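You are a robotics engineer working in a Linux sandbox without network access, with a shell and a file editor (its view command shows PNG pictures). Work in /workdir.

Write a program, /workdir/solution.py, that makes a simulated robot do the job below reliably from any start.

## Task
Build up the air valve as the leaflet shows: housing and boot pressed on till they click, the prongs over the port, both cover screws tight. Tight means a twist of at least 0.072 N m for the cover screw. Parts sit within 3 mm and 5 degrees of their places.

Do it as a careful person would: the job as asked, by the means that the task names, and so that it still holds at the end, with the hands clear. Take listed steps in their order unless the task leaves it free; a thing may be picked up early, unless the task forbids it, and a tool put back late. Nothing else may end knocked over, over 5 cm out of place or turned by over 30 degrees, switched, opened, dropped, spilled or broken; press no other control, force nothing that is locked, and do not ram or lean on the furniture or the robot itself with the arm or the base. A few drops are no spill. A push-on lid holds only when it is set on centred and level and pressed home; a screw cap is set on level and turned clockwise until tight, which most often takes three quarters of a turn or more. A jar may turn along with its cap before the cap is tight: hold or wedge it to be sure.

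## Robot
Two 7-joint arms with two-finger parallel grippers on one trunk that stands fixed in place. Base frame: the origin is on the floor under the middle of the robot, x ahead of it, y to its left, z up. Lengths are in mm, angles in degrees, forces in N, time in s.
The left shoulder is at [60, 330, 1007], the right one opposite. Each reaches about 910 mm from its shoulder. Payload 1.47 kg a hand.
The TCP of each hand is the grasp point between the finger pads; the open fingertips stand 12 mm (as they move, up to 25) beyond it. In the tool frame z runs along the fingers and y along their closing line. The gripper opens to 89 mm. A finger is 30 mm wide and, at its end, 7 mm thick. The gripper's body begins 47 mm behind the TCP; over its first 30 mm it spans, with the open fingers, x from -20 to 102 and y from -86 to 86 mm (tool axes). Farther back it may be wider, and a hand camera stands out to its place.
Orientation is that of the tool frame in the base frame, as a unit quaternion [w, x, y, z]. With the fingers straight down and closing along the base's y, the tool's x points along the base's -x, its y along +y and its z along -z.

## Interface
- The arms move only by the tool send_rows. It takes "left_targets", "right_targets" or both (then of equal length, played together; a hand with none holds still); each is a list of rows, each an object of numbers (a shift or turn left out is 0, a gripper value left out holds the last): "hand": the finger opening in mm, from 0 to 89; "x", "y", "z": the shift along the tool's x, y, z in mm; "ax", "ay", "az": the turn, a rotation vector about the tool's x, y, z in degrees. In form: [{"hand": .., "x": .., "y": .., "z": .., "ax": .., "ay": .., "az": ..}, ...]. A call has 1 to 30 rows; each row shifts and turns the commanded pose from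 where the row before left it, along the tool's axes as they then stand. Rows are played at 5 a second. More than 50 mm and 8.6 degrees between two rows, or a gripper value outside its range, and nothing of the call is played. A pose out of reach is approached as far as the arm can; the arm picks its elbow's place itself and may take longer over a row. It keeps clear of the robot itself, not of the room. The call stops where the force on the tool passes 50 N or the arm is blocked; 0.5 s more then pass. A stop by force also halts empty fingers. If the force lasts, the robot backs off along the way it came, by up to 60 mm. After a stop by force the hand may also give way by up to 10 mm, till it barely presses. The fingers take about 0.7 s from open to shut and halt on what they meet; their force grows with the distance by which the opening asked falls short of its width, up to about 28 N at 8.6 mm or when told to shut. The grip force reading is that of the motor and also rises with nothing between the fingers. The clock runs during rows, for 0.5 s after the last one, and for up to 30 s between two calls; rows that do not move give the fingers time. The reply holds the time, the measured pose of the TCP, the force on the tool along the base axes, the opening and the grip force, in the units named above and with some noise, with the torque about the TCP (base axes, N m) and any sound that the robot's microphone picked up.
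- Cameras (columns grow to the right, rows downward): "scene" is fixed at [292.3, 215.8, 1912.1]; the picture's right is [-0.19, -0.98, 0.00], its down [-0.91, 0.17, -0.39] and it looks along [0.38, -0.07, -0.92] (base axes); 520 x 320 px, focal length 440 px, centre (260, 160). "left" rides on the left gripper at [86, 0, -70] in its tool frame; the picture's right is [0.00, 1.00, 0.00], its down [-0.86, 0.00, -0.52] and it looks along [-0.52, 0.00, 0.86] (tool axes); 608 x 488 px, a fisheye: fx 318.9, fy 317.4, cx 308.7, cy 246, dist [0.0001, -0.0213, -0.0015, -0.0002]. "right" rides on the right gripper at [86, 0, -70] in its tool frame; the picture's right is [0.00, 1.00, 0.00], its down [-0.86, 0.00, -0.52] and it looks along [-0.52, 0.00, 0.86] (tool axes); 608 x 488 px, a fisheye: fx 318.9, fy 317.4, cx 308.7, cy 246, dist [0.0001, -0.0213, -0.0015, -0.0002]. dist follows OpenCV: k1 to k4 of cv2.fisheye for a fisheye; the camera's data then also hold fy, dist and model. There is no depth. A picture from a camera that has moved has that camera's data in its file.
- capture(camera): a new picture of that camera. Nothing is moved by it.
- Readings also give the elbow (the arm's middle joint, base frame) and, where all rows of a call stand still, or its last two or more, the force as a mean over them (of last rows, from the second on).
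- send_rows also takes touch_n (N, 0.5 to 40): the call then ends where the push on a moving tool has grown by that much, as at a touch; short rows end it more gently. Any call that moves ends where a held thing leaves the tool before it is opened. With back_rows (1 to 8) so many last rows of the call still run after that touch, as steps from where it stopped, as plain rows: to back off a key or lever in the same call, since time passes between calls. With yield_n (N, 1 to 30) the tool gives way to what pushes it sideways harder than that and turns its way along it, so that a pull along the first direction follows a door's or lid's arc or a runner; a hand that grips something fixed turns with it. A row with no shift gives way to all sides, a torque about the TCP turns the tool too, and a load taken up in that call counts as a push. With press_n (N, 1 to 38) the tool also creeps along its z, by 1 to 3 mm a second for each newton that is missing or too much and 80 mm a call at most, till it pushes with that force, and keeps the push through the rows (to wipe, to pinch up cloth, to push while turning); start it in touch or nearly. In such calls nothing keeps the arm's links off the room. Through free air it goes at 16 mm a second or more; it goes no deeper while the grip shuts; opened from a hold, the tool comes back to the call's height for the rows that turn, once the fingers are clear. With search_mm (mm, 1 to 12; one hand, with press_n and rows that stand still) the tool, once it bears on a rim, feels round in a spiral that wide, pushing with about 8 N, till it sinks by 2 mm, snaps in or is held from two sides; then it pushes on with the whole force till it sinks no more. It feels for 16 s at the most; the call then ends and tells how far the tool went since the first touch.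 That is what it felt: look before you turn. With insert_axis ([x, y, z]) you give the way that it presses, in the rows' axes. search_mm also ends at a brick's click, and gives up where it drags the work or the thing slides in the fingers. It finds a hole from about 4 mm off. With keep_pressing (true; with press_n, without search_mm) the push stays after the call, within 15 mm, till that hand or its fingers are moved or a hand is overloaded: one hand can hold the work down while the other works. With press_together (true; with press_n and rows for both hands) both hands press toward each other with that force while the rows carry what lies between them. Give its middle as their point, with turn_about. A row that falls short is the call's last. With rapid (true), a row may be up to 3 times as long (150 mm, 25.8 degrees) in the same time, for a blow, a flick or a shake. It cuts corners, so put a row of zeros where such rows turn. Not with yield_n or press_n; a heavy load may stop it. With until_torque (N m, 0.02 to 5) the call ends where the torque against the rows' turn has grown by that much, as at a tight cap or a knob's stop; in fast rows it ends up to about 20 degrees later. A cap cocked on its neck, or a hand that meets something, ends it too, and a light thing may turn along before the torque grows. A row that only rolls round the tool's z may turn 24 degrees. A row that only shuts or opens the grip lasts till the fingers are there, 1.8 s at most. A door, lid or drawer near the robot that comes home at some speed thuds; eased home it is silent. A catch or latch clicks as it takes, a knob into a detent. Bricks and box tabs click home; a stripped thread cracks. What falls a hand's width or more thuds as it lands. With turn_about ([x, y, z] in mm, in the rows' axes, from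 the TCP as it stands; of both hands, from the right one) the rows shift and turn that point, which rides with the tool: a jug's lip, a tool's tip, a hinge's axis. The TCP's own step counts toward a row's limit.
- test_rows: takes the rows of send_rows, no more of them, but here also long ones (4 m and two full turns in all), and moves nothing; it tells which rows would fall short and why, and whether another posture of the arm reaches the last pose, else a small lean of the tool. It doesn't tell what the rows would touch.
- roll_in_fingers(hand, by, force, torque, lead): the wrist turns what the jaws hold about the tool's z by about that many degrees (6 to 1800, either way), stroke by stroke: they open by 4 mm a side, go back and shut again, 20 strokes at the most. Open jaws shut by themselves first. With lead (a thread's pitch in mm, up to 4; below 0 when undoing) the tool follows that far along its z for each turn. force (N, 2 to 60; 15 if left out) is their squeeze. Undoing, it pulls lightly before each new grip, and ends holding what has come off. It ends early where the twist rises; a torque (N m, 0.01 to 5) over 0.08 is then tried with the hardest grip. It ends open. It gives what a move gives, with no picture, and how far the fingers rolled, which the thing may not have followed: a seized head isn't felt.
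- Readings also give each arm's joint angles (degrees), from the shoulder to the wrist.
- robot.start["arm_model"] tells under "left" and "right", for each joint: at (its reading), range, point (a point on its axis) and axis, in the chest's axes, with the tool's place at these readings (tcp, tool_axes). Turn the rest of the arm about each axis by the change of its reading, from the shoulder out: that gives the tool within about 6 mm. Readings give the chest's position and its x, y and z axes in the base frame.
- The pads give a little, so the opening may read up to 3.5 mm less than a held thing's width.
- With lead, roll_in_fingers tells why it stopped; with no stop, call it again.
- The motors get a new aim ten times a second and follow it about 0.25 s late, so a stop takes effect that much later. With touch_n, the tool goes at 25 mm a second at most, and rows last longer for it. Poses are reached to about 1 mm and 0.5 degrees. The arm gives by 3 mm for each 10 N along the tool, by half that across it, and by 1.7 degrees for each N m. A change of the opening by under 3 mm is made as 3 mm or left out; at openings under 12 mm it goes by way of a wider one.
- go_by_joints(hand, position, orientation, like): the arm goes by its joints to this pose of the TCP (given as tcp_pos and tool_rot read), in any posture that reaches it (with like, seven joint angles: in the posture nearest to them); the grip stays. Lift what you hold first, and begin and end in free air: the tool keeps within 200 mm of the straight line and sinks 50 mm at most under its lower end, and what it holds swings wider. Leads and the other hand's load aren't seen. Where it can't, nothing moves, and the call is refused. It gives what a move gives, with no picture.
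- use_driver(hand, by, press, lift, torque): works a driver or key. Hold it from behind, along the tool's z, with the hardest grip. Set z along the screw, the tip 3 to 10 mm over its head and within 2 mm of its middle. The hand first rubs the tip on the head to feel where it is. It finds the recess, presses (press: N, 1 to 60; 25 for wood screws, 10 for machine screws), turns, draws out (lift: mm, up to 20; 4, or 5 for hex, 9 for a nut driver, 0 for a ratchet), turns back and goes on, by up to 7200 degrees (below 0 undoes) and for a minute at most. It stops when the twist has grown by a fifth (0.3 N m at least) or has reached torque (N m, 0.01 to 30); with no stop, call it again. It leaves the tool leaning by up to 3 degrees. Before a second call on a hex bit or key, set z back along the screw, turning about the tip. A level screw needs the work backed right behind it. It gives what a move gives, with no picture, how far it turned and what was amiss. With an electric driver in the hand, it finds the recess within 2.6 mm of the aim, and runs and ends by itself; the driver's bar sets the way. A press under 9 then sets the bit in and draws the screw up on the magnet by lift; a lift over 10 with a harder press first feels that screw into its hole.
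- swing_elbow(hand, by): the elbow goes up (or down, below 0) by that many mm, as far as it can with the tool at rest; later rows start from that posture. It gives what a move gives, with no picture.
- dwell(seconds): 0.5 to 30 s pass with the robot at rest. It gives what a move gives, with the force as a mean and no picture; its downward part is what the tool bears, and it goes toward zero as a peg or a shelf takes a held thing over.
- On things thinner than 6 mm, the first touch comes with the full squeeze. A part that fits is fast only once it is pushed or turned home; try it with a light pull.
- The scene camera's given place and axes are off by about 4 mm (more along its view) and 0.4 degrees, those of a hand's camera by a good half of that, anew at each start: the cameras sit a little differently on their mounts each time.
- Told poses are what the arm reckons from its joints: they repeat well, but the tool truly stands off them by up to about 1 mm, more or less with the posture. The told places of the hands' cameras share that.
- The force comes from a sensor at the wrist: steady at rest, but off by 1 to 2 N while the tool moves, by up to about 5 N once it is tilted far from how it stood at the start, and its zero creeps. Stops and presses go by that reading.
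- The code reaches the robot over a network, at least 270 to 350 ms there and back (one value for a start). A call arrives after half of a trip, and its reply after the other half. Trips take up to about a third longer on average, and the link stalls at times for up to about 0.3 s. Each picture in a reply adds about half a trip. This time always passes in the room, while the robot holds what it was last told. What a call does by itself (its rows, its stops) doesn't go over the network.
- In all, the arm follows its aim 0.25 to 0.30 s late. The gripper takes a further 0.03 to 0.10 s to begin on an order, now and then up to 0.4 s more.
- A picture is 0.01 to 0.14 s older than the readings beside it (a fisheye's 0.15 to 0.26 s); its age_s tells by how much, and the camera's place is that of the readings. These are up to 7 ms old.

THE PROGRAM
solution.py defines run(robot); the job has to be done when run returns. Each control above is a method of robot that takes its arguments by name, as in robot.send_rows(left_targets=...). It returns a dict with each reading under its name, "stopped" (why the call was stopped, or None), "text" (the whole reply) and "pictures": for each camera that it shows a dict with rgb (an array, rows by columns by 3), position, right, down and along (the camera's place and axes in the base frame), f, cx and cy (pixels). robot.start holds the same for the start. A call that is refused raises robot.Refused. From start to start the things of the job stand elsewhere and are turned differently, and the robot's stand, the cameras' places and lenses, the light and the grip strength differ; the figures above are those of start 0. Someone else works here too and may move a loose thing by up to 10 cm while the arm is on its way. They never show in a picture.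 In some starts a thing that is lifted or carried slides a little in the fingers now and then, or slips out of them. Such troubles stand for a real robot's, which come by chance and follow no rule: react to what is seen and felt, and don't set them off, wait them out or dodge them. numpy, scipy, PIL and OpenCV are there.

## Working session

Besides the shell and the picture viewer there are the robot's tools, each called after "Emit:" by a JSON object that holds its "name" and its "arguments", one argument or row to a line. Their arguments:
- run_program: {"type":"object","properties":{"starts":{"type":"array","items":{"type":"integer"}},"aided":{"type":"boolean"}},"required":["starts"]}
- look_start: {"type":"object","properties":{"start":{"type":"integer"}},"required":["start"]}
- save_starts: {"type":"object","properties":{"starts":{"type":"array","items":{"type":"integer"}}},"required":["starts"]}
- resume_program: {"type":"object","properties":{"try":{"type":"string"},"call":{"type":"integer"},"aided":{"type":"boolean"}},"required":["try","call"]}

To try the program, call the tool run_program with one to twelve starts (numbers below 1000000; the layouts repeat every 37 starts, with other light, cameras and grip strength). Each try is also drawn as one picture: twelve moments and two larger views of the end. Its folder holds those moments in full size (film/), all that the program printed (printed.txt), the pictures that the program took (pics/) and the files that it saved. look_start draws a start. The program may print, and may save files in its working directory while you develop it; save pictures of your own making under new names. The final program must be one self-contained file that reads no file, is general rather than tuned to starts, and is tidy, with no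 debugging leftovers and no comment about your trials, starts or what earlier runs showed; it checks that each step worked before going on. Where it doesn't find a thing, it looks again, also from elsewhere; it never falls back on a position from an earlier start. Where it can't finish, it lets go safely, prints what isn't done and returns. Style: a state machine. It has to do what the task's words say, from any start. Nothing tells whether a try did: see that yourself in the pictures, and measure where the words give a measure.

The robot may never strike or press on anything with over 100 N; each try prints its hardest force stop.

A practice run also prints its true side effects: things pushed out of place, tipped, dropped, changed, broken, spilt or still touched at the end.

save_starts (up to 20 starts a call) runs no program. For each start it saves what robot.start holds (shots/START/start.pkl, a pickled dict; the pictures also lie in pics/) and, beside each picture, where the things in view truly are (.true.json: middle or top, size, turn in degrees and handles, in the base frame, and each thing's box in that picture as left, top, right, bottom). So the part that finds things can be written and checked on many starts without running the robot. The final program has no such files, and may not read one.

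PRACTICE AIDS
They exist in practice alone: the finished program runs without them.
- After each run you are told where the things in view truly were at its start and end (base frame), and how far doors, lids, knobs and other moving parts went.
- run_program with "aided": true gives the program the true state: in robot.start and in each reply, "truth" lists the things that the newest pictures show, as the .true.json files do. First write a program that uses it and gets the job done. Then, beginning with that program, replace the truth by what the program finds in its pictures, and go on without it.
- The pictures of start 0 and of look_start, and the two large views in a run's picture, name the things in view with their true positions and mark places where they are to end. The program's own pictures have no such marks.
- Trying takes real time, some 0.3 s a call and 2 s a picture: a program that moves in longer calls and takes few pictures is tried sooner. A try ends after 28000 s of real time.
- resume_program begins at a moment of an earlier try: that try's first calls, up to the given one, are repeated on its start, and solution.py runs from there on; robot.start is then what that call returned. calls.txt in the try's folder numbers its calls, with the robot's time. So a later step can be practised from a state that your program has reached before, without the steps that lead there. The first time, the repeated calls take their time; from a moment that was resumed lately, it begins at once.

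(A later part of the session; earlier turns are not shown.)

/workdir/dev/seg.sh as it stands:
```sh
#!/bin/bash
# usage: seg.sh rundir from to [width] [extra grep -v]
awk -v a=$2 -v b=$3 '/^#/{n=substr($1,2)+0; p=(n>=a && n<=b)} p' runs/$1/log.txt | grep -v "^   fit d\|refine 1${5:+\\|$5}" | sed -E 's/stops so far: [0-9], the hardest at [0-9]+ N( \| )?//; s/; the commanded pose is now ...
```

Emit:
{"name": "run_program", "arguments": {
  "starts": [74,75,81,89,92,93,94,95,96,99,105,108],
  "aided": true
}}

```text
start 74: the program ran to its end; ended at 1831 s after 883 calls; force stops 0; side effects: none; picture: runs/043_start74/film.png
truly, at the start (base frame, mm): inlet spring middle [623.0, 336.0, 767.0], turned -25.0 degrees; inlet poppet middle [633.0, 242.0, 770.0], turned -90.0 degrees; fibre gasket middle [640.0, 445.0, 761.0], turned -90.0 degrees; piston spring middle [610.0, 528.0, 758.0], turned -177.0 degrees; valve piston middle [772.0, 448.0, 775.0], turned 74.0 degrees; rubber buffer middle [770.0, -132.0, 759.0], turned 149.0 degrees; thrust ring middle [757.0, -188.0, 762.0], turned -90.0 degrees; top cover middle [743.0, -20.0, 767.0], turned -90.0 degrees; plunger middle [695.0, -122.0, 771.0], turned -90.0 degrees; piston housing middle [768.0, 332.0, 780.0], turned -169.0 degrees; cover screw middle [585.0, 62.0, 743.0], turned -174.0 degrees; dust boot middle [682.0, -265.0, 750.0], turned 76.0 degrees; cross screwdriver middle [620.0, -95.0, 767.0], turned -90.0 degrees; mounted air valve middle [693.0, 130.0, 802.0], turned -90.0 degrees; valve board middle [695.0, 130.0, 752.0], turned -90.0 degrees
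truly, at the end (base frame, mm): top cover middle [692.0, 129.0, 912.0], turned -89.0 degrees; plunger middle [700.0, 129.0, 930.0], turned -69.0 degrees; piston housing middle [696.0, 130.0, 872.0], turned -89.0 degrees; cover screw middle [702.0, 83.0, 900.0], turned 76.0 degrees; cover screw middle [701.0, 176.0, 900.0], turned -126.0 degrees; dust boot middle [700.0, 129.0, 928.0], turned 44.0 degrees

start 75: the program ran to its end; ended at 1832 s after 875 calls; force stops 0; side effects: none; picture: runs/043_start75/film.png
truly, at the start (base frame, mm): inlet spring middle [776.0, 351.0, 752.0], turned 92.0 degrees; inlet poppet middle [600.0, 222.0, 770.0], turned -80.0 degrees; fibre gasket middle [590.0, 395.0, 761.0], turned -90.0 degrees; piston spring middle [748.0, 455.0, 758.0], turned 43.0 degrees; valve piston middle [695.0, 380.0, 775.0], turned -90.0 degrees; rubber buffer middle [707.0, -172.0, 759.0], turned -90.0 degrees; thrust ring middle [707.0, -238.0, 762.0], turned -90.0 degrees; top cover middle [692.0, -70.0, 767.0], turned -90.0 degrees; plunger middle [645.0, -172.0, 771.0], turned -90.0 degrees; piston housing middle [768.0, 238.0, 775.0], turned -88.0 degrees; dust boot middle [638.0, -316.0, 750.0], turned -102.0 degrees; cross screwdriver middle [570.0, -145.0, 767.0], turned -90.0 degrees; mounted air valve middle [643.0, 80.0, 802.0], turned -90.0 degrees
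truly, at the end (base frame, mm): top cover middle [643.0, 79.0, 912.0], turned -90.0 degrees; plunger middle [650.0, 79.0, 930.0], turned -75.0 degrees; piston housing middle [647.0, 80.0, 872.0], turned -90.0 degrees; cover screw middle [653.0, 127.0, 900.0], turned 135.0 degrees; cover screw middle [652.0, 34.0, 900.0], turned -149.0 degrees; dust boot middle [650.0, 79.0, 928.0], turned -11.0 degrees

start 81: the program ran to its end; ended at 1580 s after 780 calls; force stops 0; side effects: none; picture: runs/043_start81/film.png
truly, at the start (base frame, mm): inlet spring middle [740.0, 221.0, 755.0], turned -141.0 degrees; inlet poppet middle [533.0, 142.0, 770.0], turned -90.0 degrees; fibre gasket middle [540.0, 345.0, 761.0], turned -90.0 degrees; piston spring middle [463.0, 203.0, 754.0], turned -87.0 degrees; valve piston middle [712.0, 329.0, 763.0], turned -19.0 degrees; rubber buffer middle [585.0, -358.0, 747.0], turned 163.0 degrees; thrust ring middle [657.0, -288.0, 762.0], turned -90.0 degrees; top cover middle [643.0, -120.0, 767.0], turned -90.0 degrees; plunger middle [595.0, -222.0, 771.0], turned -90.0 degrees; piston housing middle [637.0, 195.0, 780.0], turned -90.0 degrees; cover screw middle [465.0, -65.0, 743.0], turned 130.0 degrees; cover screw middle [694.0, -213.0, 755.0], turned -106.0 degrees; dust boot middle [644.0, -352.0, 750.0], turned 52.0 degrees; mounted air valve middle [593.0, 30.0, 802.0], turned -90.0 degrees; valve board middle [595.0, 30.0, 752.0], turned -90.0 degrees; cross screwdriver middle [520.0, -195.0, 767.0], turned -90.0 degrees
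truly, at the end (base frame, mm): top cover middle [592.0, 28.0, 912.0], turned -90.0 degrees; plunger middle [599.0, 29.0, 930.0], turned -67.0 degrees; piston housing middle [596.0, 29.0, 872.0], turned -90.0 degrees; cover screw middle [602.0, 76.0, 900.0], turned 124.0 degrees; cover screw middle [602.0, -17.0, 900.0], turned -142.0 degrees; dust boot middle [599.0, 28.0, 928.0], turned 172.0 degrees

start 89: the program ran to its end; ended at 1682 s after 818 calls; force stops 0; side effects: none; picture: runs/043_start89/film.png
truly, at the start (base frame, mm): inlet spring middle [566.0, 230.0, 752.0], turned 90.0 degrees; inlet poppet middle [633.0, 242.0, 770.0], turned -90.0 degrees; fibre gasket middle [640.0, 445.0, 761.0], turned -90.0 degrees; piston spring middle [633.0, 513.0, 758.0], turned 43.0 degrees; valve piston middle [738.0, 456.0, 775.0], turned 37.0 degrees; rubber buffer middle [757.0, -122.0, 759.0], turned -90.0 degrees; thrust ring middle [757.0, -188.0, 762.0], turned -90.0 degrees; top cover middle [743.0, -20.0, 767.0], turned -90.0 degrees; plunger middle [695.0, -122.0, 771.0], turned -90.0 degrees; piston housing middle [737.0, 295.0, 780.0], turned -90.0 degrees; dust boot middle [709.0, -264.0, 750.0], turned -43.0 degrees
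truly, at the end (base frame, mm): top cover middle [692.0, 129.0, 912.0], turned -90.0 degrees; plunger middle [699.0, 128.0, 930.0], turned -82.0 degrees; piston housing middle [696.0, 130.0, 872.0], turned -90.0 degrees; cover screw middle [702.0, 176.0, 900.0], turned 43.0 degrees; cover screw middle [702.0, 83.0, 900.0], turned -128.0 degrees; dust boot middle [700.0, 129.0, 928.0], turned -74.0 degrees

start 92: the program ran to its end; ended at 1946 s after 933 calls; force stops 0; side effects: none; picture: runs/043_start92/film.png
truly, at the start (base frame, mm): inlet spring middle [657.0, 413.0, 755.0], turned -44.0 degrees; inlet poppet middle [564.0, 166.0, 770.0], turned -18.0 degrees; fibre gasket middle [590.0, 345.0, 761.0], turned -90.0 degrees; piston spring middle [798.0, 307.0, 758.0], turned -107.0 degrees; valve piston middle [754.0, 402.0, 763.0], turned 151.0 degrees; rubber buffer middle [707.0, -222.0, 759.0], turned -90.0 degrees; thrust ring middle [707.0, -288.0, 762.0], turned -90.0 degrees; top cover middle [693.0, -120.0, 767.0], turned -90.0 degrees; plunger middle [645.0, -222.0, 771.0], turned -90.0 degrees; piston housing middle [687.0, 195.0, 780.0], turned -90.0 degrees; dust boot middle [643.0, -317.0, 762.0], turned -163.0 degrees; cross screwdriver middle [570.0, -195.0, 767.0], turned -90.0 degrees; mounted air valve middle [643.0, 30.0, 802.0], turned -90.0 degrees; valve board middle [645.0, 30.0, 752.0], turned -90.0 degrees
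truly, at the end (base frame, mm): top cover middle [644.0, 29.0, 912.0], turned -89.0 degrees; plunger middle [652.0, 30.0, 930.0], turned -73.0 degrees; piston housing middle [648.0, 29.0, 872.0], turned -90.0 degrees; cover screw middle [653.0, -17.0, 900.0], turned -105.0 degrees; cover screw middle [653.0, 76.0, 900.0], turned 56.0 degrees; dust boot middle [652.0, 29.0, 928.0], turned 123.0 degrees

start 93: the program ran to its end; ended at 1752 s after 861 calls; force stops 0; side effects: none; picture: runs/043_start93/film.png
truly, at the start (base frame, mm): inlet spring middle [408.0, 153.0, 752.0], turned 90.0 degrees; inlet poppet middle [454.0, -32.0, 770.0], turned 85.0 degrees; fibre gasket middle [490.0, 245.0, 761.0], turned -90.0 degrees; piston spring middle [503.0, 319.0, 758.0], turned 22.0 degrees; valve piston middle [647.0, 311.0, 763.0], turned -139.0 degrees; rubber buffer middle [607.0, -322.0, 759.0], turned -90.0 degrees; thrust ring middle [607.0, -388.0, 762.0], turned -90.0 degrees; top cover middle [593.0, -220.0, 767.0], turned -90.0 degrees; plunger middle [545.0, -322.0, 771.0], turned -90.0 degrees; piston housing middle [552.0, 97.0, 780.0], turned -120.0 degrees; dust boot middle [478.0, -440.0, 758.0], turned 136.0 degrees; cross screwdriver middle [470.0, -295.0, 767.0], turned -90.0 degrees; mounted air valve middle [543.0, -70.0, 802.0], turned -90.0 degrees; valve board middle [545.0, -70.0, 752.0], turned -90.0 degrees
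truly, at the end (base frame, mm): fibre gasket middle [550.0, -70.0, 851.0], turned -120.0 degrees; top cover middle [542.0, -70.0, 912.0], turned -91.0 degrees; piston housing middle [547.0, -70.0, 872.0], turned -91.0 degrees; cover screw middle [553.0, -24.0, 900.0], turned 43.0 degrees; cover screw middle [552.0, -117.0, 900.0], turned -85.0 degrees; dust boot middle [550.0, -70.0, 928.0], turned -101.0 degrees; cross screwdriver middle [470.0, -295.0, 767.0], turned -90.0 degrees

start 94: the program ran to its end; ended at 3687 s after 1608 calls; force stops 0; side effects: none; picture: runs/043_start94/film.png
truly, at the start (base frame, mm): inlet spring middle [690.0, 157.0, 755.0], turned 11.0 degrees; inlet poppet middle [442.0, 103.0, 770.0], turned -88.0 degrees; fibre gasket middle [490.0, 345.0, 761.0], turned -90.0 degrees; piston spring middle [411.0, 215.0, 754.0], turned -89.0 degrees; valve piston middle [580.0, 425.0, 763.0], turned -42.0 degrees; rubber buffer middle [607.0, -222.0, 759.0], turned -90.0 degrees; thrust ring middle [607.0, -288.0, 762.0], turned -90.0 degrees; top cover middle [593.0, -120.0, 767.0], turned -90.0 degrees; plunger middle [545.0, -222.0, 771.0], turned -90.0 degrees; piston housing middle [587.0, 195.0, 780.0], turned -90.0 degrees; dust boot middle [556.0, -378.0, 750.0], turned 80.0 degrees; cross screwdriver middle [470.0, -195.0, 767.0], turned -90.0 degrees; mounted air valve middle [543.0, 30.0, 802.0], turned -90.0 degrees; valve board middle [545.0, 30.0, 752.0], turned -90.0 degrees
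truly, at the end (base frame, mm): fibre gasket middle [550.0, 30.0, 851.0], turned -122.0 degrees; top cover middle [542.0, 30.0, 912.0], turned -90.0 degrees; plunger middle [550.0, 31.0, 930.0], turned -64.0 degrees; piston housing middle [546.0, 30.0, 872.0], turned -90.0 degrees; dust boot middle [389.0, -12.0, 750.0], turned 106.0 degrees; cross screwdriver middle [470.0, -195.0, 767.0], turned -90.0 degrees

start 95: the program ran to its end; ended at 1746 s after 857 calls; force stops 0; side effects: none; picture: runs/043_start95/film.png
truly, at the start (base frame, mm): inlet spring middle [507.0, 331.0, 752.0], turned -87.0 degrees; inlet poppet middle [544.0, 39.0, 770.0], turned -9.0 degrees; fibre gasket middle [590.0, 295.0, 761.0], turned -90.0 degrees; piston spring middle [589.0, 357.0, 758.0], turned -93.0 degrees; valve piston middle [690.0, 328.0, 775.0], turned 132.0 degrees; rubber buffer middle [707.0, -272.0, 759.0], turned -90.0 degrees; thrust ring middle [707.0, -338.0, 762.0], turned -90.0 degrees; top cover middle [693.0, -170.0, 767.0], turned -90.0 degrees; plunger middle [645.0, -272.0, 771.0], turned -90.0 degrees; piston housing middle [551.0, 168.0, 781.0], turned -146.0 degrees; cover screw middle [515.0, -164.0, 743.0], turned -178.0 degrees; dust boot middle [637.0, -410.0, 750.0], turned 176.0 degrees
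truly, at the end (base frame, mm): top cover middle [643.0, -21.0, 912.0], turned -90.0 degrees; piston housing middle [648.0, -20.0, 872.0], turned -90.0 degrees; cover screw middle [653.0, -66.0, 900.0], turned -77.0 degrees; cover screw middle [653.0, 27.0, 900.0], turned 117.0 degrees; dust boot middle [650.0, -21.0, 929.0], turned -74.0 degrees

start 96: the program ran to its end; ended at 1601 s after 815 calls; force stops 0; side effects: none; picture: runs/043_start96/film.png
truly, at the start (base frame, mm): inlet spring middle [792.0, 342.0, 755.0], turned 53.0 degrees; inlet poppet middle [583.0, 142.0, 770.0], turned -90.0 degrees; fibre gasket middle [590.0, 345.0, 761.0], turned -90.0 degrees; piston spring middle [583.0, 426.0, 758.0], turned -93.0 degrees; valve piston middle [684.0, 411.0, 764.0], turned 32.0 degrees; rubber buffer middle [707.0, -222.0, 759.0], turned -90.0 degrees; thrust ring middle [707.0, -288.0, 762.0], turned -90.0 degrees; top cover middle [693.0, -120.0, 767.0], turned -90.0 degrees; plunger middle [645.0, -222.0, 771.0], turned -90.0 degrees; piston housing middle [687.0, 195.0, 780.0], turned -90.0 degrees; dust boot middle [690.0, -366.0, 750.0], turned -35.0 degrees
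truly, at the end (base frame, mm): top cover middle [643.0, 29.0, 912.0], turned -90.0 degrees; plunger middle [650.0, 29.0, 930.0], turned -67.0 degrees; piston housing middle [647.0, 30.0, 872.0], turned -90.0 degrees; cover screw middle [652.0, -16.0, 900.0], turned -108.0 degrees; cover screw middle [652.0, 77.0, 900.0], turned 127.0 degrees; dust boot middle [651.0, 29.0, 928.0], turned 9.0 degrees

start 99: the program ran to its end; ended at 1777 s after 864 calls; force stops 0; side effects: none; picture: runs/043_start99/film.png
truly, at the start (base frame, mm): inlet spring middle [582.0, 367.0, 755.0], turned 178.0 degrees; inlet poppet middle [639.0, 115.0, 770.0], turned 103.0 degrees; fibre gasket middle [640.0, 295.0, 761.0], turned -90.0 degrees; piston spring middle [728.0, 382.0, 754.0], turned -175.0 degrees; valve piston middle [745.0, 280.0, 775.0], turned -90.0 degrees; rubber buffer middle [757.0, -272.0, 759.0], turned -90.0 degrees; thrust ring middle [757.0, -338.0, 762.0], turned -90.0 degrees; top cover middle [743.0, -170.0, 767.0], turned -90.0 degrees; plunger middle [695.0, -272.0, 771.0], turned -90.0 degrees; piston housing middle [759.0, 175.0, 780.0], turned 8.0 degrees; dust boot middle [672.0, -394.0, 756.0], turned 169.0 degrees; mounted air valve middle [693.0, -20.0, 802.0], turned -90.0 degrees; valve board middle [695.0, -20.0, 752.0], turned -90.0 degrees
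truly, at the end (base frame, mm): fibre gasket middle [700.0, -19.0, 851.0], turned -151.0 degrees; top cover middle [693.0, -21.0, 912.0], turned -90.0 degrees; piston housing middle [696.0, -20.0, 872.0], turned -90.0 degrees; cover screw middle [702.0, -66.0, 900.0], turned -154.0 degrees; dust boot middle [700.0, -21.0, 928.0], turned -106.0 degrees

start 105: the program ran to its end; ended at 1597 s after 797 calls; force stops 0; side effects: none; picture: runs/043_start105/film.png
truly, at the start (base frame, mm): inlet spring middle [551.0, 367.0, 755.0], turned -163.0 degrees; inlet poppet middle [503.0, 121.0, 770.0], turned -2.0 degrees; fibre gasket middle [540.0, 295.0, 761.0], turned -90.0 degrees; piston spring middle [551.0, 197.0, 770.0], turned -31.0 degrees; valve piston middle [699.0, 305.0, 775.0], turned -150.0 degrees; rubber buffer middle [672.0, -268.0, 759.0], turned -168.0 degrees; thrust ring middle [657.0, -338.0, 762.0], turned -90.0 degrees; top cover middle [712.0, -2.0, 765.0], turned -90.0 degrees; plunger middle [595.0, -272.0, 771.0], turned -90.0 degrees; piston housing middle [688.0, 146.0, 780.0], turned 69.0 degrees; cover screw middle [443.0, -35.0, 743.0], turned -148.0 degrees; cover screw middle [454.0, -114.0, 743.0], turned -163.0 degrees; dust boot middle [528.0, -405.0, 750.0], turned -108.0 degrees; mounted air valve middle [593.0, -20.0, 802.0], turned -90.0 degrees; cross screwdriver middle [520.0, -245.0, 767.0], turned -90.0 degrees; valve board middle [595.0, -20.0, 752.0], turned -90.0 degrees
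truly, at the end (base frame, mm): top cover middle [593.0, -20.0, 912.0], turned -90.0 degrees; plunger middle [600.0, -21.0, 930.0], turned -71.0 degrees; piston housing middle [597.0, -20.0, 872.0], turned -91.0 degrees; cover screw middle [603.0, 27.0, 900.0], turned 119.0 degrees; cover screw middle [601.0, -66.0, 900.0], turned -172.0 degrees; dust boot middle [600.0, -20.0, 928.0], turned 32.0 degrees; cross screwdriver middle [520.0, -245.0, 767.0], turned -90.0 degrees

start 108: the program ran to its end; ended at 1492 s after 728 calls; force stops 0; side effects: none; picture: runs/043_start108/film.png
truly, at the start (base frame, mm): inlet spring middle [561.0, 327.0, 755.0], turned -139.0 degrees; inlet poppet middle [583.0, 42.0, 770.0], turned -90.0 degrees; fibre gasket middle [590.0, 245.0, 761.0], turned -90.0 degrees; piston spring middle [748.0, 306.0, 758.0], turned 19.0 degrees; valve piston middle [695.0, 230.0, 775.0], turned -90.0 degrees; rubber buffer middle [707.0, -322.0, 759.0], turned -90.0 degrees; thrust ring middle [707.0, -388.0, 762.0], turned -90.0 degrees; top cover middle [693.0, -220.0, 767.0], turned -90.0 degrees; plunger middle [645.0, -322.0, 771.0], turned -90.0 degrees; piston housing middle [687.0, 95.0, 780.0], turned -90.0 degrees; dust boot middle [668.0, -445.0, 756.0], turned -70.0 degrees; cross screwdriver middle [570.0, -295.0, 767.0], turned -90.0 degrees; mounted air valve middle [643.0, -70.0, 802.0], turned -90.0 degrees
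truly, at the end (base frame, mm): top cover middle [644.0, -69.0, 912.0], turned -90.0 degrees; plunger middle [652.0, -69.0, 930.0], turned -66.0 degrees; piston housing middle [648.0, -69.0, 872.0], turned -90.0 degrees; cover screw middle [653.0, -116.0, 900.0], turned -77.0 degrees; cover screw middle [653.0, -23.0, 900.0], turned 41.0 degrees; dust boot middle [652.0, -69.0, 928.0], turned -51.0 degrees; cross screwdriver middle [571.0, -295.0, 767.0], turned -90.0 degrees
```

```bash
cd /workdir; for s in 74 75 81 89 92 93 95 96 99 105 108; do echo "== $s"; awk '/^#/{h=$1" "$2" "$3" "$4} /!!|refused|cpu|parked|thud|crack|left the tool/{print h": "substr($0,3,150)}' runs/043_start$s/log.txt; done
```

```text
== 74
#1 SURVEY inlet spring:  cpu 38
#2 LOCATE cover screw: !! The cover screw is not where it was.
#23 PRESS piston housing:    [209] send_rows: stopped in row 2 (left hand): the held thing left the tool; the commanded pose is now the measured one
#54 LOCATE cover screw: !! The cover screw is not where it was.
#76 LOCATE plunger call: !! LOCATE: the left hand fell short
#90 FINISH call 882: !! The valve is built up.
== 75
#1 SURVEY inlet spring:  cpu 27
#25 AIM piston housing: !! The piston housing has shifted in the fingers.
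#28 PICK piston housing:  parked True [ 8.6  0.6 -8.7 94.4  0.1 84.8 -0.1]
#32 PRESS piston housing:    [282] send_rows: stopped in row 1 (left hand): the held thing left the tool; the commanded pose is now the measured one
#88 FINISH call 874: !! The valve is built up.
== 81
#1 SURVEY inlet spring:  cpu 30
#22 PRESS piston housing:    [210] send_rows: stopped in row 1 (left hand): the held thing left the tool; the commanded pose is now the measured one
#22 PRESS piston housing:    [211] send_rows: stopped in row 1 (left hand): the held thing left the tool; the commanded pose is now the measured one
#25 PICK piston spring:  parked True [-23.2   0.8  23.5  94.2  -0.5  85.    0.4]
#68 TIGHTEN cover screw:  parked True [-11.7   1.   11.9  93.9  -0.3  85.3   0.2]
#81 FINISH call 779: !! The valve is built up.
== 89
#1 SURVEY inlet spring:  cpu 33
#3 PICK inlet spring:  cpu 28
#25 PRESS piston housing:    [238] send_rows: heard: snap | stopped in row 8 (left hand): the held thing left the tool; the commanded pose is now the measured one
#82 FINISH call 817: !! The valve is built up.
== 92
#1 SURVEY inlet spring:  cpu 29
#25 PRESS piston housing:    [230] send_rows: stopped in row 1 (left hand): the held thing left the tool; the commanded pose is now the measured one
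#37 LOCATE rubber buffer: !! What was taken for the rubber buffer is the dust boot.
#38 LOCATE rubber buffer: !! The rubber buffer is not where it was.
#40 LOCATE rubber buffer: !! The rubber buffer is not where it was.
#59 AIM cover screw: !! The cover screw has shifted in the fingers.
#72 TIGHTEN cover screw:  parked True [-14.5   0.4  14.5  94.6   0.   84.6   0. ]
#79 PICK dust boot:    [884] send_rows: stopped in row 2 (right hand): the held thing left the tool; the commanded pose is now the measured one
#79 PICK dust boot: !! PICK: the dust boot is not in the fingers
#88 FINISH call 932: !! The valve is built up.
== 93
#1 SURVEY inlet spring:  cpu 28
#5 LOCATE cover screw:  parked True [-9.9  0.6 10.  94.5 -0.2 84.9  0. ]
#9 PICK inlet spring:  cpu 27
#61 PICK cover screw:  parked True [-7.7  0.6  7.7 94.4  0.  84.9 -0.1]
#87 FINISH call 860: !! The valve is built up.
== 95
#1 SURVEY inlet spring:  cpu 30
#6 PICK inlet spring:  cpu 42
#25 PRESS piston housing:    [250] send_rows: stopped in row 1 (right hand): the held thing left the tool; the commanded pose is now the measured one
#25 PRESS piston housing:    [254] send_rows: stopped in row 2 (right hand): the held thing left the tool; the commanded pose is now the measured one
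#82 FINISH call 856: !! The valve is built up.
== 96
#1 SURVEY inlet spring:  cpu 30
#11 PICK inlet poppet:  parked True [-11.3   0.9  11.3  94.   -0.1  85.3  -0.1]
#25 PRESS piston housing:    [243] send_rows: stopped in row 2 (left hand): the held thing left the tool; the commanded pose is now the measured one
#59 LOCATE cover screw:  parked True [ 10.7   0.8 -10.9  94.1   0.2  85.3  -0.2]
#81 FINISH call 814: !! The valve is built up.
== 99
#1 SURVEY inlet spring:  cpu 26
#3 PICK inlet spring:  cpu 41
#25 PRESS piston housing:    [246] send_rows: stopped in row 1 (right hand): the held thing left the tool; the commanded pose is now the measured one
#70 VERIFY cover screw:  parked True [-11.7   0.7  11.9  94.4  -0.4  85.    0.4]
#71 TIGHTEN cover screw:    [657] send_rows: stopped in row 5 (left hand): the held thing left the tool; the commanded pose is now the measured one
#71 TIGHTEN cover screw:    [670] send_rows: stopped in row 5 (left hand): the held thing left the tool; the commanded pose is now the measured one
#85 FINISH call 863: !! The valve is built up.
== 105
#1 SURVEY inlet spring:  cpu 25
#25 PICK piston spring:  parked True [-6.7  0.8  6.9 94.1 -0.3 85.3  0.2]
#25 PICK piston spring: !! PICK: the piston spring is no longer seen under the hand
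#70 PICK dust boot:    [721] send_rows: stopped in row 1 (right hand): the held thing left the tool; the commanded pose is now the measured one
#70 PICK dust boot: !! PICK: the dust boot is not in the fingers
#73 PICK dust boot:    [738] send_rows: stopped in row 1 (right hand): the held thing left the tool; the commanded pose is now the measured one
#73 PICK dust boot: !! PICK: the fingers did not close well on the dust boot
#82 FINISH call 796: !! The valve is built up.
== 108
#1 SURVEY inlet spring:  cpu 31
#77 FINISH call 727: !! The valve is built up.
```

```bash
cd /workdir; grep -n "^#\|!!" runs/043_start94/log.txt | cut -d: -f2- | cut -c1-110 | awk 'NR>70' | head -130
```

```text
#69 SEAT cover screw call 736 t 1497 j [ 5 57  3]
#70 AIM cover screw call 823 t 1629 j [ 2 57  8]
#71 SEAT cover screw call 826 t 1634 j [ 9 44  3]
#72 VERIFY cover screw call 841 t 1659 j [ 9 45  3]
  !! The cover screw is not on its seat.
#73 PICK cover screw call 847 t 1672 j [22 22 12]
#74 PUT_DOWN cover screw call 856 t 1718 j [13  8 18]
#75 LOCATE cover screw call 861 t 1732 j [21 35 -1]
#76 PICK cover screw call 870 t 1751 j [ 34  19 -11]
#77 AIM cover screw call 880 t 1769 j [23 30  0]
  !! The cover screw has shifted in the fingers.
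#78 PUT_DOWN cover screw call 884 t 1781 j [-9 70 41]
#79 LOCATE cover screw call 892 t 1804 j [19 35  0]
#80 PICK cover screw call 904 t 1829 j [28 26 -4]
#81 AIM cover screw call 916 t 1848 j [25 30 -3]
#82 SEAT cover screw call 920 t 1860 j [-7 70 39]
#83 VERIFY cover screw call 928 t 1873 j [-7 70 39]
#84 TIGHTEN cover screw call 942 t 1909 j [20  2 12]
#85 TIGHTEN cover screw call 1002 t 2059 j [-2 19 34]
#86 LOCATE plunger call 1086 t 2233 j [21 22 13]
#87 PICK plunger call 1092 t 2245 j [13 13  0]
#88 AIM plunger call 1102 t 2261 j [ 8 15  3]
#89 SEAT plunger call 1105 t 2267 j [24 27 15]
#90 VERIFY plunger call 1114 t 2283 j [24 27 15]
#91 LOCATE dust boot call 1120 t 2298 j [25 27 15]
#92 PICK dust boot call 1126 t 2311 j [-14  16   9]
#93 PUT_DOWN dust boot call 1134 t 2334 j [-26  19  14]
#94 LOCATE dust boot call 1139 t 2346 j [30 39 31]
#95 PICK dust boot call 1145 t 2357 j [17 11 27]
#96 PUT_DOWN dust boot call 1153 t 2388 j [24 40 37]
#97 LOCATE dust boot call 1158 t 2401 j [38 26 23]
#98 PICK dust boot call 1168 t 2427 j [ 3  0 32]
#99 PUT_DOWN dust boot call 1186 t 2481 j [ 93  27 -37]
#100 LOCATE dust boot call 1191 t 2494 j [ 69  32 -18]
#101 PICK dust boot call 1200 t 2515 j [ 63  10 -18]
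#102 PUT_DOWN dust boot call 1209 t 2546 j [ 78  35 -26]
#103 LOCATE dust boot call 1214 t 2559 j [103  33 -48]
#104 PICK dust boot call 1230 t 2600 j [-40 -10  63]
#105 PUT_DOWN dust boot call 1253 t 2668 j [ 78  26 -22]
#106 LOCATE dust boot call 1258 t 2681 j [58 35 -4]
#107 PICK dust boot call 1270 t 2714 j [ 63  10 -19]
#108 PUT_DOWN dust boot call 1279 t 2748 j [60 33 -6]
#109 LOCATE dust boot call 1284 t 2761 j [ 79  25 -21]
#110 PICK dust boot call 1298 t 2798 j [ 7 -4 16]
#111 PUT_DOWN dust boot call 1322 t 2871 j [56 26  1]
#112 LOCATE dust boot call 1327 t 2884 j [41 36 17]
#113 PICK dust boot call 1340 t 2917 j [19  4 15]
#114 PUT_DOWN dust boot call 1350 t 2951 j [35 38 22]
#115 LOCATE dust boot call 1355 t 2964 j [51 24  8]
#116 PICK dust boot call 1369 t 3001 j [15 -4  7]
#117 PUT_DOWN dust boot call 1392 t 3070 j [ 81  26 -25]
#118 LOCATE dust boot call 1397 t 3083 j [62 35 -8]
#119 PICK dust boot call 1409 t 3109 j [ 68   4 -12]
#120 PUT_DOWN dust boot call 1417 t 3142 j [ 67  35 -16]
#121 LOCATE dust boot call 1422 t 3155 j [ 91  28 -34]
#122 PICK dust boot call 1436 t 3190 j [23 -5  0]
#123 PUT_DOWN dust boot call 1461 t 3268 j [ 72  26 -16]
#124 LOCATE dust boot call 1466 t 3282 j [55 35  0]
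#125 PICK dust boot call 1478 t 3308 j [56  4 -1]
#126 PUT_DOWN dust boot call 1486 t 3338 j [60 34 -7]
#127 LOCATE dust boot call 1491 t 3351 j [ 79  25 -22]
#128 PICK dust boot call 1505 t 3387 j [29 -4 -5]
#129 PUT_DOWN dust boot call 1533 t 3469 j [56 25  0]
#130 LOCATE dust boot call 1538 t 3482 j [43 36 15]
#131 PICK dust boot call 1550 t 3510 j [39  4 16]
#132 PUT_DOWN dust boot call 1558 t 3543 j [47 32  9]
#133 LOCATE dust boot call 1563 t 3556 j [64 24 -5]
#134 PICK dust boot call 1577 t 3590 j [15 -4  8]
#135 PUT_DOWN dust boot call 1600 t 3663 j [107  40 -54]
#136 FINISH dust boot call 1607 t 3681 j [ 69  36 -17]
  !! Not done: fit the dust boot, press home the dust boot
```

```bash
cd /workdir; dev/seg.sh runs/043_start94 91 104 190; echo; grep -v "^#\|^   at\|RELAY" runs/043_start94/log.txt >/dev/null; dev/seg.sh runs/043_start94 105 136 150 | grep "RELAY\|^   at" | head -30
```

```text
awk: fatal: cannot open file `runs/runs/043_start94/log.txt' for reading: No such file or directory
awk: fatal: cannot open file `runs/runs/043_start94/log.txt' for reading: No such file or directory
```

```bash
cd /workdir; for s in 74 75 81 89 92 93 94 95 96 99 105 108; do echo "== $s"; awk '/^#/{s=($2=="TIGHTEN"); if(s){printf "\n%s t%s: ",$1,$8}} s&&/grip/{match($0,/\[[^]]*\]/); split(substr($0,RSTART+1,RLENGTH-2),a," "); printf "g%s@%s ",($2<5?"X":""),a[3]} s&&/roll 20 /{printf "%s ", ($3=="None"?"n":"T"$4)} s&&/roll 45/{printf "s%s ",$4} s&&/roll [0-9][0-9][0-9] row/{printf "STOP "}' runs/043_start$s/log.txt | cut -c1-260; echo; done | grep -v '^$'
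```

```text
== 74
#71 t1192: g@1.9 g@1.3 g@1.2 g@1.2 g@1.2 g@2. g@0.5 g@0.2 n g@0. n g@0.4 T3 s8.8 g@0. T4 g@0. T6 g@0.5 T5 s8.8 
#72 t1376: g@0.2 g@1.8 g@2.2 g@1.7 g@1.8 g@1.4 g@1.2 g@0.1 n g@0.4 n g@0. T2 g@0.1 T3 s8.8 g@0.9 T3 s8.8 
== 75
#74 t1295: g@2. g@1.1 g@2. g@1.2 g@1.7 g@1.2 g@1.4 g@0.7 n g@0.1 n g@0.1 T9 s8.8 g@0.1 T2 s8.8 
#75 t1449: g@2.1 g@1.4 g@1.2 g@1.4 g@1.6 g@1.2 g@0.7 g@0.5 n g@0.2 n g@0.5 T2 s8.8 g@0.3 T2 s8.8 
== 81
#67 t1091: g@1.3 g@1.8 g@1.7 g@1.9 g@1.7 g@1.4 g@1.2 g@0.5 n g@0.8 n g@0.5 T2 s8.8 g@0.3 T2 s8.8 
#68 t1239: g@1.3 g@1.9 g@0.8 g@1.7 g@1.8 g@2.5 g@1.9 g@1.1 g@0.8 n g@0.5 n g@0.8 n g@0.5 T2 s8.8 g@0.3 T2 s8.8 
== 89
#68 t1179: g@1.9 g@1.2 g@2. g@1.9 g@1.6 g@2.1 g@0.7 g@0.7 n g@0.5 n g@0.6 T10 s8.7 g@0.6 T10 s8.7 
#69 t1325: g@1.3 g@1.1 g@2.4 g@1.7 g@1.5 g@1.2 g@1.3 g@0.2 n g@0.3 n g@0.7 T5 s8.7 g@0.3 T5 s8.7 
== 92
#71 t1356: g@1.3 g@2.1 g@2. g@1.6 g@2.2 g@1.8 g@1. g@0.8 n g@1.3 n g@0.6 T3 s8.7 g@-0.1 T4 g@1. T3 s8.7 
#72 t1530: g@1.3 g@1.3 g@1.5 STOP g@2. g@1.7 g@2. g@1.4 g@0.6 g@0.4 STOP g@0.5 n g@0.4 n g@0.3 n g@0.4 T8 s8.7 g@0. T3 g@0.6 T2 s8.7 
== 93
#73 t1278: g@1.1 g@1. g@1.6 g@1.8 g@1.5 g@1.5 g@2.2 g@0.9 g@0.7 n g@0.2 n g@0.1 n g@0.3 T10: s9.0 g@0.2 T2 s9.0 
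#74 t1441: g@1.1 g@1.1 g@1.2 g@1.7 g@1.7 g@1.6 g@1.5 g@0.6 g@0.8 n g@0.7 n g@0.7 T2 s9.0 g@0.7 T2 s9.0 
== 94
#84 t1909: g@1.2 g@1.9 g@1.2 g@0.7 g@2. g@1.1 g@0.9 n g@0.5 n g@0.3 T8 s9.0 g@0.7 T9 s9.0 
#85 t2059: g@2. g@0.9 g@1.8 g@1.4 g@1.7 g@1.8 g@1.1 g@1.1 g@1.1 n g@0.5 n g@0.1 n g@0.5 T10: s9.0 g@0.6 T3 s9.0 
== 95
#68 t1263: g@2.1 g@1.6 g@1.3 g@1.2 g@2. g@1.1 g@0.7 n g@0.2 n g@0.4 T2 s8.9 g@0. T3 g@0. T2 g@0.1 T3 s8.9 
#69 t1438: g@0.8 g@1.6 g@1.2 g@1.4 g@1.8 g@1.7 g@1.9 g@0.5 g@0.4 n g@0.6 n g@0.5 T3 s8.9 g@0.2 T7 s8.9 
== 96
#67 t1122: g@1.1 g@1.9 g@0.8 g@1.4 g@1.6 g@1.5 g@1.1 g@0.9 n g@0.8 n g@0.2 T2 s8.7 g@0.3 T2 s8.7 
#68 t1267: g@1. g@1. g@1.3 g@1.6 g@1.5 g@1.7 g@1.9 g@1.5 g@1. n g@0.3 n g@0.1 n g@0.8 T2 s8.7 g@0.7 T2 s8.7 
== 99
#71 t1231: g@1.7 g@1.6 g@0.8 g@2.2 g@1.5 g@1.3 g@1. n g@0.7 n g@0.6 T5 g@0.6 T5 g@0.1 T6 s8.8 gX@2.5 g@0.2 T2 s8.8 
#72 t1414: g@1.6 g@1.6 g@1.9 g@0.8 g@2.2 g@1.7 g@1.2 g@1. g@0.1 n g@1. n g@0. n g@0.3 T3 s8.8 g@0.5 T3 s8.8 
== 105
#62 t1019: g@1.2 g@1.1 g@1.3 g@1.2 g@1.7 g@1.9 g@1.1 g@0.8 n g@0. n g@1.2 T3 s0.0 g@1.2 T3 s0.0 
#63 t1179: g@1.6 g@1.7 g@1.8 g@1.7 g@1.6 g@1.6 g@1.7 g@0.8 g@0.6 n g@0. n g@0.6 n g@0.4 T3 s8.9 g@0.2 T3 s8.9 
== 108
#65 t1045: g@1.7 g@1.2 g@1. g@1.4 g@1.7 g@1.4 g@1.5 g@1.1 g@1.2 n g@0.2 n g@-0.2 T5 g@0.4 T3 s8.6 g@0.2 T3 s8.6 
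#66 t1218: g@0.3 g@1.1 g@1.2 g@1.1 g@1.9 g@1.4 g@1.5 g@1. g@0.4 n g@0.7 n g@0.4 T3 s8.6 g@0.7 T8 s8.6 
```

```bash
cd /workdir; dev/seg.sh 043_start94 91 104 190; echo; dev/seg.sh 043_start94 105 136 150 | grep "RELAY\|^   at" | head -30
```

```text
#91 LOCATE dust boot t2298 j [25 27 15]
 examine dust boot f1.31 s1.14 u0.0 t180
 at [ 10.7 -407.6 9. ] tilt 180.0 TRUE-me [ 0.2 -0.1 -0.5] tilt 180/180
#92 PICK dust boot t2311 j [-14 16 9]
 RELAY(r s2 tau160 pt20 tw74>90 o10 c33.6) ->t125 [-154. -21.2]
 RELAY(r s2 tau160 pt20 tw74>90 o10 c33.6) ->t125 [-154. -21.2]
 refine 3 f1.38 s1.09 d [-0.2 -0.2 -0.1]
 feel 0 tool-goal [-0.2 -0.5 -0.4] F [-0.8 -0.4 0.4] gap 40.6
#93 PUT_DOWN dust boot t2334 j [-26 19 14]
 feel 1 tool-goal [-0.4 -0.3 4.9] F [-1.1 -0.6 0.2] gap 29.1
#94 LOCATE dust boot t2346 j [30 39 31]
 examine dust boot f1.19 s1.19 u0.0 t180
 examine dust boot f1.19 s1.19 u0.0 t180
 at [-152.6 -44.2 9. ] tilt 180.0 TRUE-me [-0.6 0.5 -0.5] tilt 180/180
#95 PICK dust boot t2357 j [17 11 27]
 RELAY(r s2 tau145 pt35 tw91>-30 o10 c34.1) ->t125 [-161.4 64.4]
 RELAY(r s2 tau145 pt35 tw91>-30 o10 c34.1) ->t125 [-161.4 64.4]
 refine 3 f0.94 s1.09 d [-0.2 0.1 -0.2]
 feel 0 tool-goal [ 0.5 -0.4 -0.5] F [-0.9 -1. 0.3] gap 40.3
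#96 PUT_DOWN dust boot t2388 j [24 40 37]
 feel 1 tool-goal [-0.6 0.2 4.7] F [-1. -1.1 1.2] gap 28.8
#97 LOCATE dust boot t2401 j [38 26 23]
 examine dust boot f1.17 s1.06 u1.9 t180
 examine dust boot f1.17 s1.06 u1.9 t180
 at [-143.9 53. 7.2] tilt 179.7 TRUE-me [0.8 0.2 1.3] tilt 180/180
#98 PICK dust boot t2427 j [ 3 0 32]
 RELAY(r s2 tau155 pt25 tw-17>90 o10 c33.6) ->t125 [-154. -21.2]
 RELAY(r s2 tau155 pt25 tw-17>90 o10 c33.6) ->t125 [-154. -21.2]
 refine 4 f1.28 s1.08 d [1.1 0.2 0.2]
 feel 0 tool-goal [-0.4 -0.1 0.4] F [-1.2 -1.4 1.6] gap 41.3
#99 PUT_DOWN dust boot t2481 j [ 93 27 -37]
 feel 1 tool-goal [0.5 0.6 4.2] F [-1. -0.4 0.7] gap 29.4
#100 LOCATE dust boot t2494 j [ 69 32 -18]
 examine dust boot f1.18 s1.12 u0.0 t180
 examine dust boot f1.19 s1.12 u0.0 t180
 at [-152. -41.3 9. ] tilt 180.0 
#101 PICK dust boot t2515 j [ 63 10 -18]
 RELAY(r s2 tau145 pt35 tw97>-30 o10 c34.1) ->t125 [-161.4 64.4]
 RELAY(r s2 tau145 pt35 tw97>-30 o10 c34.1) ->t125 [-161.4 64.4]
 refine 4 f1.00 s1.06 d [-0.1 0.1 -0.2]
 feel 0 tool-goal [-0.1 0. 0.2] F [-1.1 -0.8 0.9] gap 41.6
#102 PUT_DOWN dust boot t2546 j [ 78 35 -26]
 feel 1 tool-goal [-0.2 0.6 3.9] F [-1.1 -1.4 1.2] gap 28.8
#103 LOCATE dust boot t2559 j [103 33 -48]
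 parked True [ 7.9 0.8 -8. 94.1 0.1 85.2 0. ]
 examine dust boot f1.13 s1.03 u1.7 t179
 examine dust boot f1.13 s1.03 u1.7 t179
 at [-144. 53.8 7.4] tilt 179.2 TRUE-me [0.8 1.3 1.1] tilt 180/179
#104 PICK dust boot t2600 j [-40 -10 63]
 RELAY(r s2 tau160 pt20 tw-30>90 o10 c33.5) ->t125 [-154. -21.2]
 RELAY(r s2 tau160 pt20 tw-30>90 o10 c33.5) ->t125 [-154. -21.2]
 refine 5 f1.27 s1.11 d [1.3 0.6 0.2]
 feel 0 tool-goal [ 0.4 0.2 -0.6] F [-1.1 -1.1 1.2] gap 41.3

 RELAY(r s2 tau145 pt35 tw94>-30 o10 c34.1) ->t125 [-161.4 64.4]
 RELAY(r s2 tau145 pt35 tw94>-30 o10 c34.1) ->t125 [-161.4 64.4]
 RELAY(r s2 tau160 pt19 tw-34>90 o10 c33.5) ->t125 [-154. -21.2]
 RELAY(r s2 tau160 pt19 tw-34>90 o10 c33.5) ->t125 [-154. -21.2]
 RELAY(r s2 tau145 pt36 tw85>-30 o10 c34.1) ->t125 [-161.4 64.4]
 RELAY(r s2 tau145 pt36 tw85>-30 o10 c34.1) ->t125 [-161.4 64.4]
 RELAY(r s2 tau160 pt20 tw-25>90 o10 c33.5) ->t125 [-154. -21.2]
 RELAY(r s2 tau160 pt20 tw-25>90 o10 c33.5) ->t125 [-154. -21.2]
 RELAY(r s2 tau145 pt35 tw87>-30 o10 c34.0) ->t125 [-161.4 64.4]
 RELAY(r s2 tau145 pt35 tw87>-30 o10 c34.0) ->t125 [-161.4 64.4]
 RELAY(r s2 tau160 pt20 tw-35>90 o10 c33.6) ->t125 [-154. -21.2]
 RELAY(r s2 tau160 pt20 tw-35>90 o10 c33.6) ->t125 [-154. -21.2]
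 RELAY(r s2 tau145 pt35 tw90>-30 o10 c34.0) ->t125 [-161.4 64.4]
 RELAY(r s2 tau145 pt35 tw90>-30 o10 c34.0) ->t125 [-161.4 64.4]
 RELAY(r s2 tau160 pt20 tw-31>90 o10 c33.6) ->t125 [-154. -21.2]
 RELAY(r s2 tau160 pt20 tw-31>90 o10 c33.6) ->t125 [-154. -21.2]
 RELAY(r s2 tau145 pt35 tw95>-30 o10 c34.1) ->t125 [-161.4 64.4]
 RELAY(r s2 tau145 pt35 tw95>-30 o10 c34.1) ->t125 [-161.4 64.4]
 RELAY(r s2 tau160 pt20 tw-34>90 o10 c33.6) ->t125 [-154. -21.2]
 RELAY(r s2 tau160 pt20 tw-34>90 o10 c33.6) ->t125 [-154. -21.2]
```

```bash
cd /workdir; for s in 74 75 81 89 92 93 94 95 96 99 105 108; do echo -n "== $s"; awk '/^#/{s=($2=="TIGHTEN"); if(s){printf "\n%s ",$1}} s&&/roll/{t=$NF; sub(/\]/,"",t); if($2==45) printf "[slip %s] ",t; else if($2==20) printf "(%s) ",t; else printf "%s ",t}' runs/043_start$s/log.txt | cut -c1-200; echo; done | grep -v '^$'; grep -h "in hand gap" runs/043_start{89,94,93,75}/log.txt | awk '{print $7}' | tr '\n' ' ' | cut -c1-700
```

```text
== 74
#71 0.02 0.01 0.02 0.02 0.01 0.0 0.01 (0.01) 0.0 (0.02) 0.0 (0.0) [slip 0.03] (0.0) 0.05 (-0.01) 0.05 (-0.01) [slip 0.02] 
#72 0.01 0.01 0.01 0.01 0.01 0.0 0.01 (0.0) 0.0 (0.01) 0.0 (-0.02) 0.1 (-0.02) [slip 0.07] (-0.02) [slip 0.06] 
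== 75
#74 -0.01 0.0 -0.01 -0.02 -0.02 0.0 0.0 (-0.01) -0.02 (0.0) 0.04 (-0.06) [slip 0.0] (-0.05) [slip 0.02] 
#75 -0.01 -0.02 0.0 0.0 -0.02 -0.02 -0.01 (-0.02) -0.02 (-0.02) 0.0 (-0.02) [slip 0.01] (-0.02) [slip 0.01] 
== 81
#67 0.0 -0.01 -0.01 -0.01 -0.01 -0.02 0.0 (0.0) 0.01 (0.02) 0.06 (-0.03) [slip 0.03] (-0.02) [slip 0.07] 
#68 0.01 0.02 0.02 0.02 0.02 0.03 0.02 0.01 (0.03) 0.03 (0.03) 0.01 (0.02) 0.03 (-0.01) [slip 0.06] (-0.01) [slip 0.05] 
== 89
#68 0.0 -0.01 0.0 -0.01 -0.01 -0.02 0.0 (-0.01) 0.01 (-0.01) 0.02 (-0.03) [slip 0.01] (0.03) [slip 0.03] 
#69 0.01 -0.02 -0.01 -0.02 0.0 -0.01 0.0 (-0.01) 0.01 (-0.02) 0.01 (-0.05) [slip 0.02] (-0.06) [slip 0.01] 
== 92
#71 -0.01 0.0 -0.03 -0.01 0.0 -0.02 0.0 (-0.02) 0.0 (0.0) 0.04 (-0.01) [slip -0.02] (-0.02) -0.01 (-0.03) [slip 0.02] 
#72 -0.02 -0.01 -0.02 -0.03 -0.02 -0.02 -0.03 -0.02 -0.02 (-0.03) -0.03 (-0.02) -0.02 (0.01) 0.0 (-0.07) [slip 0.02] (-0.05) 0.01 (-0.08) [slip 0.03] 
== 93
#73 0.01 -0.01 0.02 0.01 -0.01 0.01 0.0 -0.01 (0.0) 0.01 (-0.02) -0.01 (-0.01) 0.01 (0.03) [slip 0.0] (0.02) [slip 0.04] 
#74 0.0 -0.01 0.01 -0.01 0.01 -0.01 -0.01 0.0 (0.0) -0.01 (0.01) 0.03 (0.0) [slip 0.02] (-0.03) [slip 0.04] 
== 94
#84 -0.03 -0.02 -0.02 -0.03 -0.02 -0.02 (-0.02) -0.02 (-0.02) 0.01 (-0.07) [slip 0.03] (-0.06) [slip 0.0] 
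#85 -0.01 -0.01 0.0 -0.01 0.0 -0.01 -0.01 0.0 (0.01) -0.01 (0.01) -0.01 (0.0) 0.05 (-0.04) [slip 0.06] (-0.05) [slip 0.0] 
== 95
#68 -0.04 -0.02 -0.02 -0.03 -0.04 -0.03 (-0.04) -0.03 (-0.03) -0.02 (-0.03) [slip 0.01] (-0.06) 0.0 (-0.06) 0.0 (-0.06) [slip 0.0] 
#69 0.0 -0.01 0.0 0.02 -0.01 0.01 -0.01 0.01 (0.0) 0.01 (0.02) 0.02 (-0.03) [slip 0.03] (-0.02) [slip 0.05] 
== 96
#67 -0.01 -0.02 -0.01 -0.02 0.0 -0.02 -0.01 (-0.02) -0.03 (-0.01) 0.05 (-0.05) [slip 0.03] (-0.05) [slip 0.03] 
#68 -0.02 -0.02 -0.03 -0.02 -0.03 -0.02 -0.02 -0.02 (-0.01) -0.02 (-0.01) -0.03 (-0.02) 0.0 (-0.04) [slip 0.0] (-0.06) [slip 0.02] 
== 99
#71 -0.01 -0.01 -0.01 -0.01 0.01 0.0 (0.0) 0.02 (0.02) -0.01 (0.01) 0.0 (-0.02) 0.0 (-0.03) [slip 0.03] (-0.03) [slip 0.02] 
#72 -0.03 -0.04 -0.01 -0.04 -0.01 -0.02 -0.04 -0.03 (-0.01) -0.02 (-0.02) -0.01 (0.01) 0.05 (-0.05) [slip 0.02] (-0.05) [slip 0.02] 
== 105
#62 0.01 0.0 0.0 0.0 0.0 0.0 0.01 (-0.01) 0.01 (0.0) -0.02 (-0.02) [slip 0.01] (0.0) [slip 0.01] 
#63 0.01 0.02 0.01 0.01 0.01 0.02 0.01 0.02 (0.01) 0.01 (0.01) 0.02 (0.04) 0.03 (-0.01) [slip -0.03] (-0.01) [slip 0.0] 
== 108
#65 0.02 0.01 0.0 0.03 0.01 0.01 0.03 0.03 (0.0) 0.02 (0.0) 0.04 (0.0) 0.05 (-0.06) [slip 0.04] (-0.02) [slip 0.01] 
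#66 0.01 -0.01 0.02 0.0 0.01 0.02 0.01 0.01 (0.02) 0.0 (0.02) 0.03 (0.0) [slip 0.09] (-0.01) [slip 0.03] 
27.5 27.5 28.1 28.1 27.9 28.0 27.6 27.8 27.1 28.6 27.9 28.1 9.4 9.8 28.4 28.1 27.4 28.3 28.0 27.5 27.9 28.0 28.2 27.8 2.6 2.1 28.3 27.8 27.3 27.9 28.1 28.1 28.0 28.2 27.6 28.0 27.9 28.0 27.6 27.9 8.1 8.7 28.1 27.2 27.9 27.9 28.1 27.9 28.2 27.9 27.5 28.5 27.7 27.7 27.7 28.0 27.8 28.1 28.0 27.9 28.1 27.6 28.7 27.7 28.5 27.7 27.4 27.6 28.5 28.0 27.8 27.9 28.3 27.5 28.3 28.1 27.9 27.4 27.9 8.8 8.7 12.5 11.8 27.9 28.4 27.8 27.9 28.0 27.4 27.9 27.4 27.7 28.0 27.8 27.6 3.2 3.4 28.3 28.0 27.3 27.7 28.2 27.4 27.8 27.6 27.6 27.9 28.0 27.6 28.1 27.8 28.0 27.8 28.0 7.8 7.8 10.2 10.9 27.9 27.9 27.8 27.7 27.8 28.1 28.2 28.0 27.8 28.3 27.6 2.7 2.9 
```

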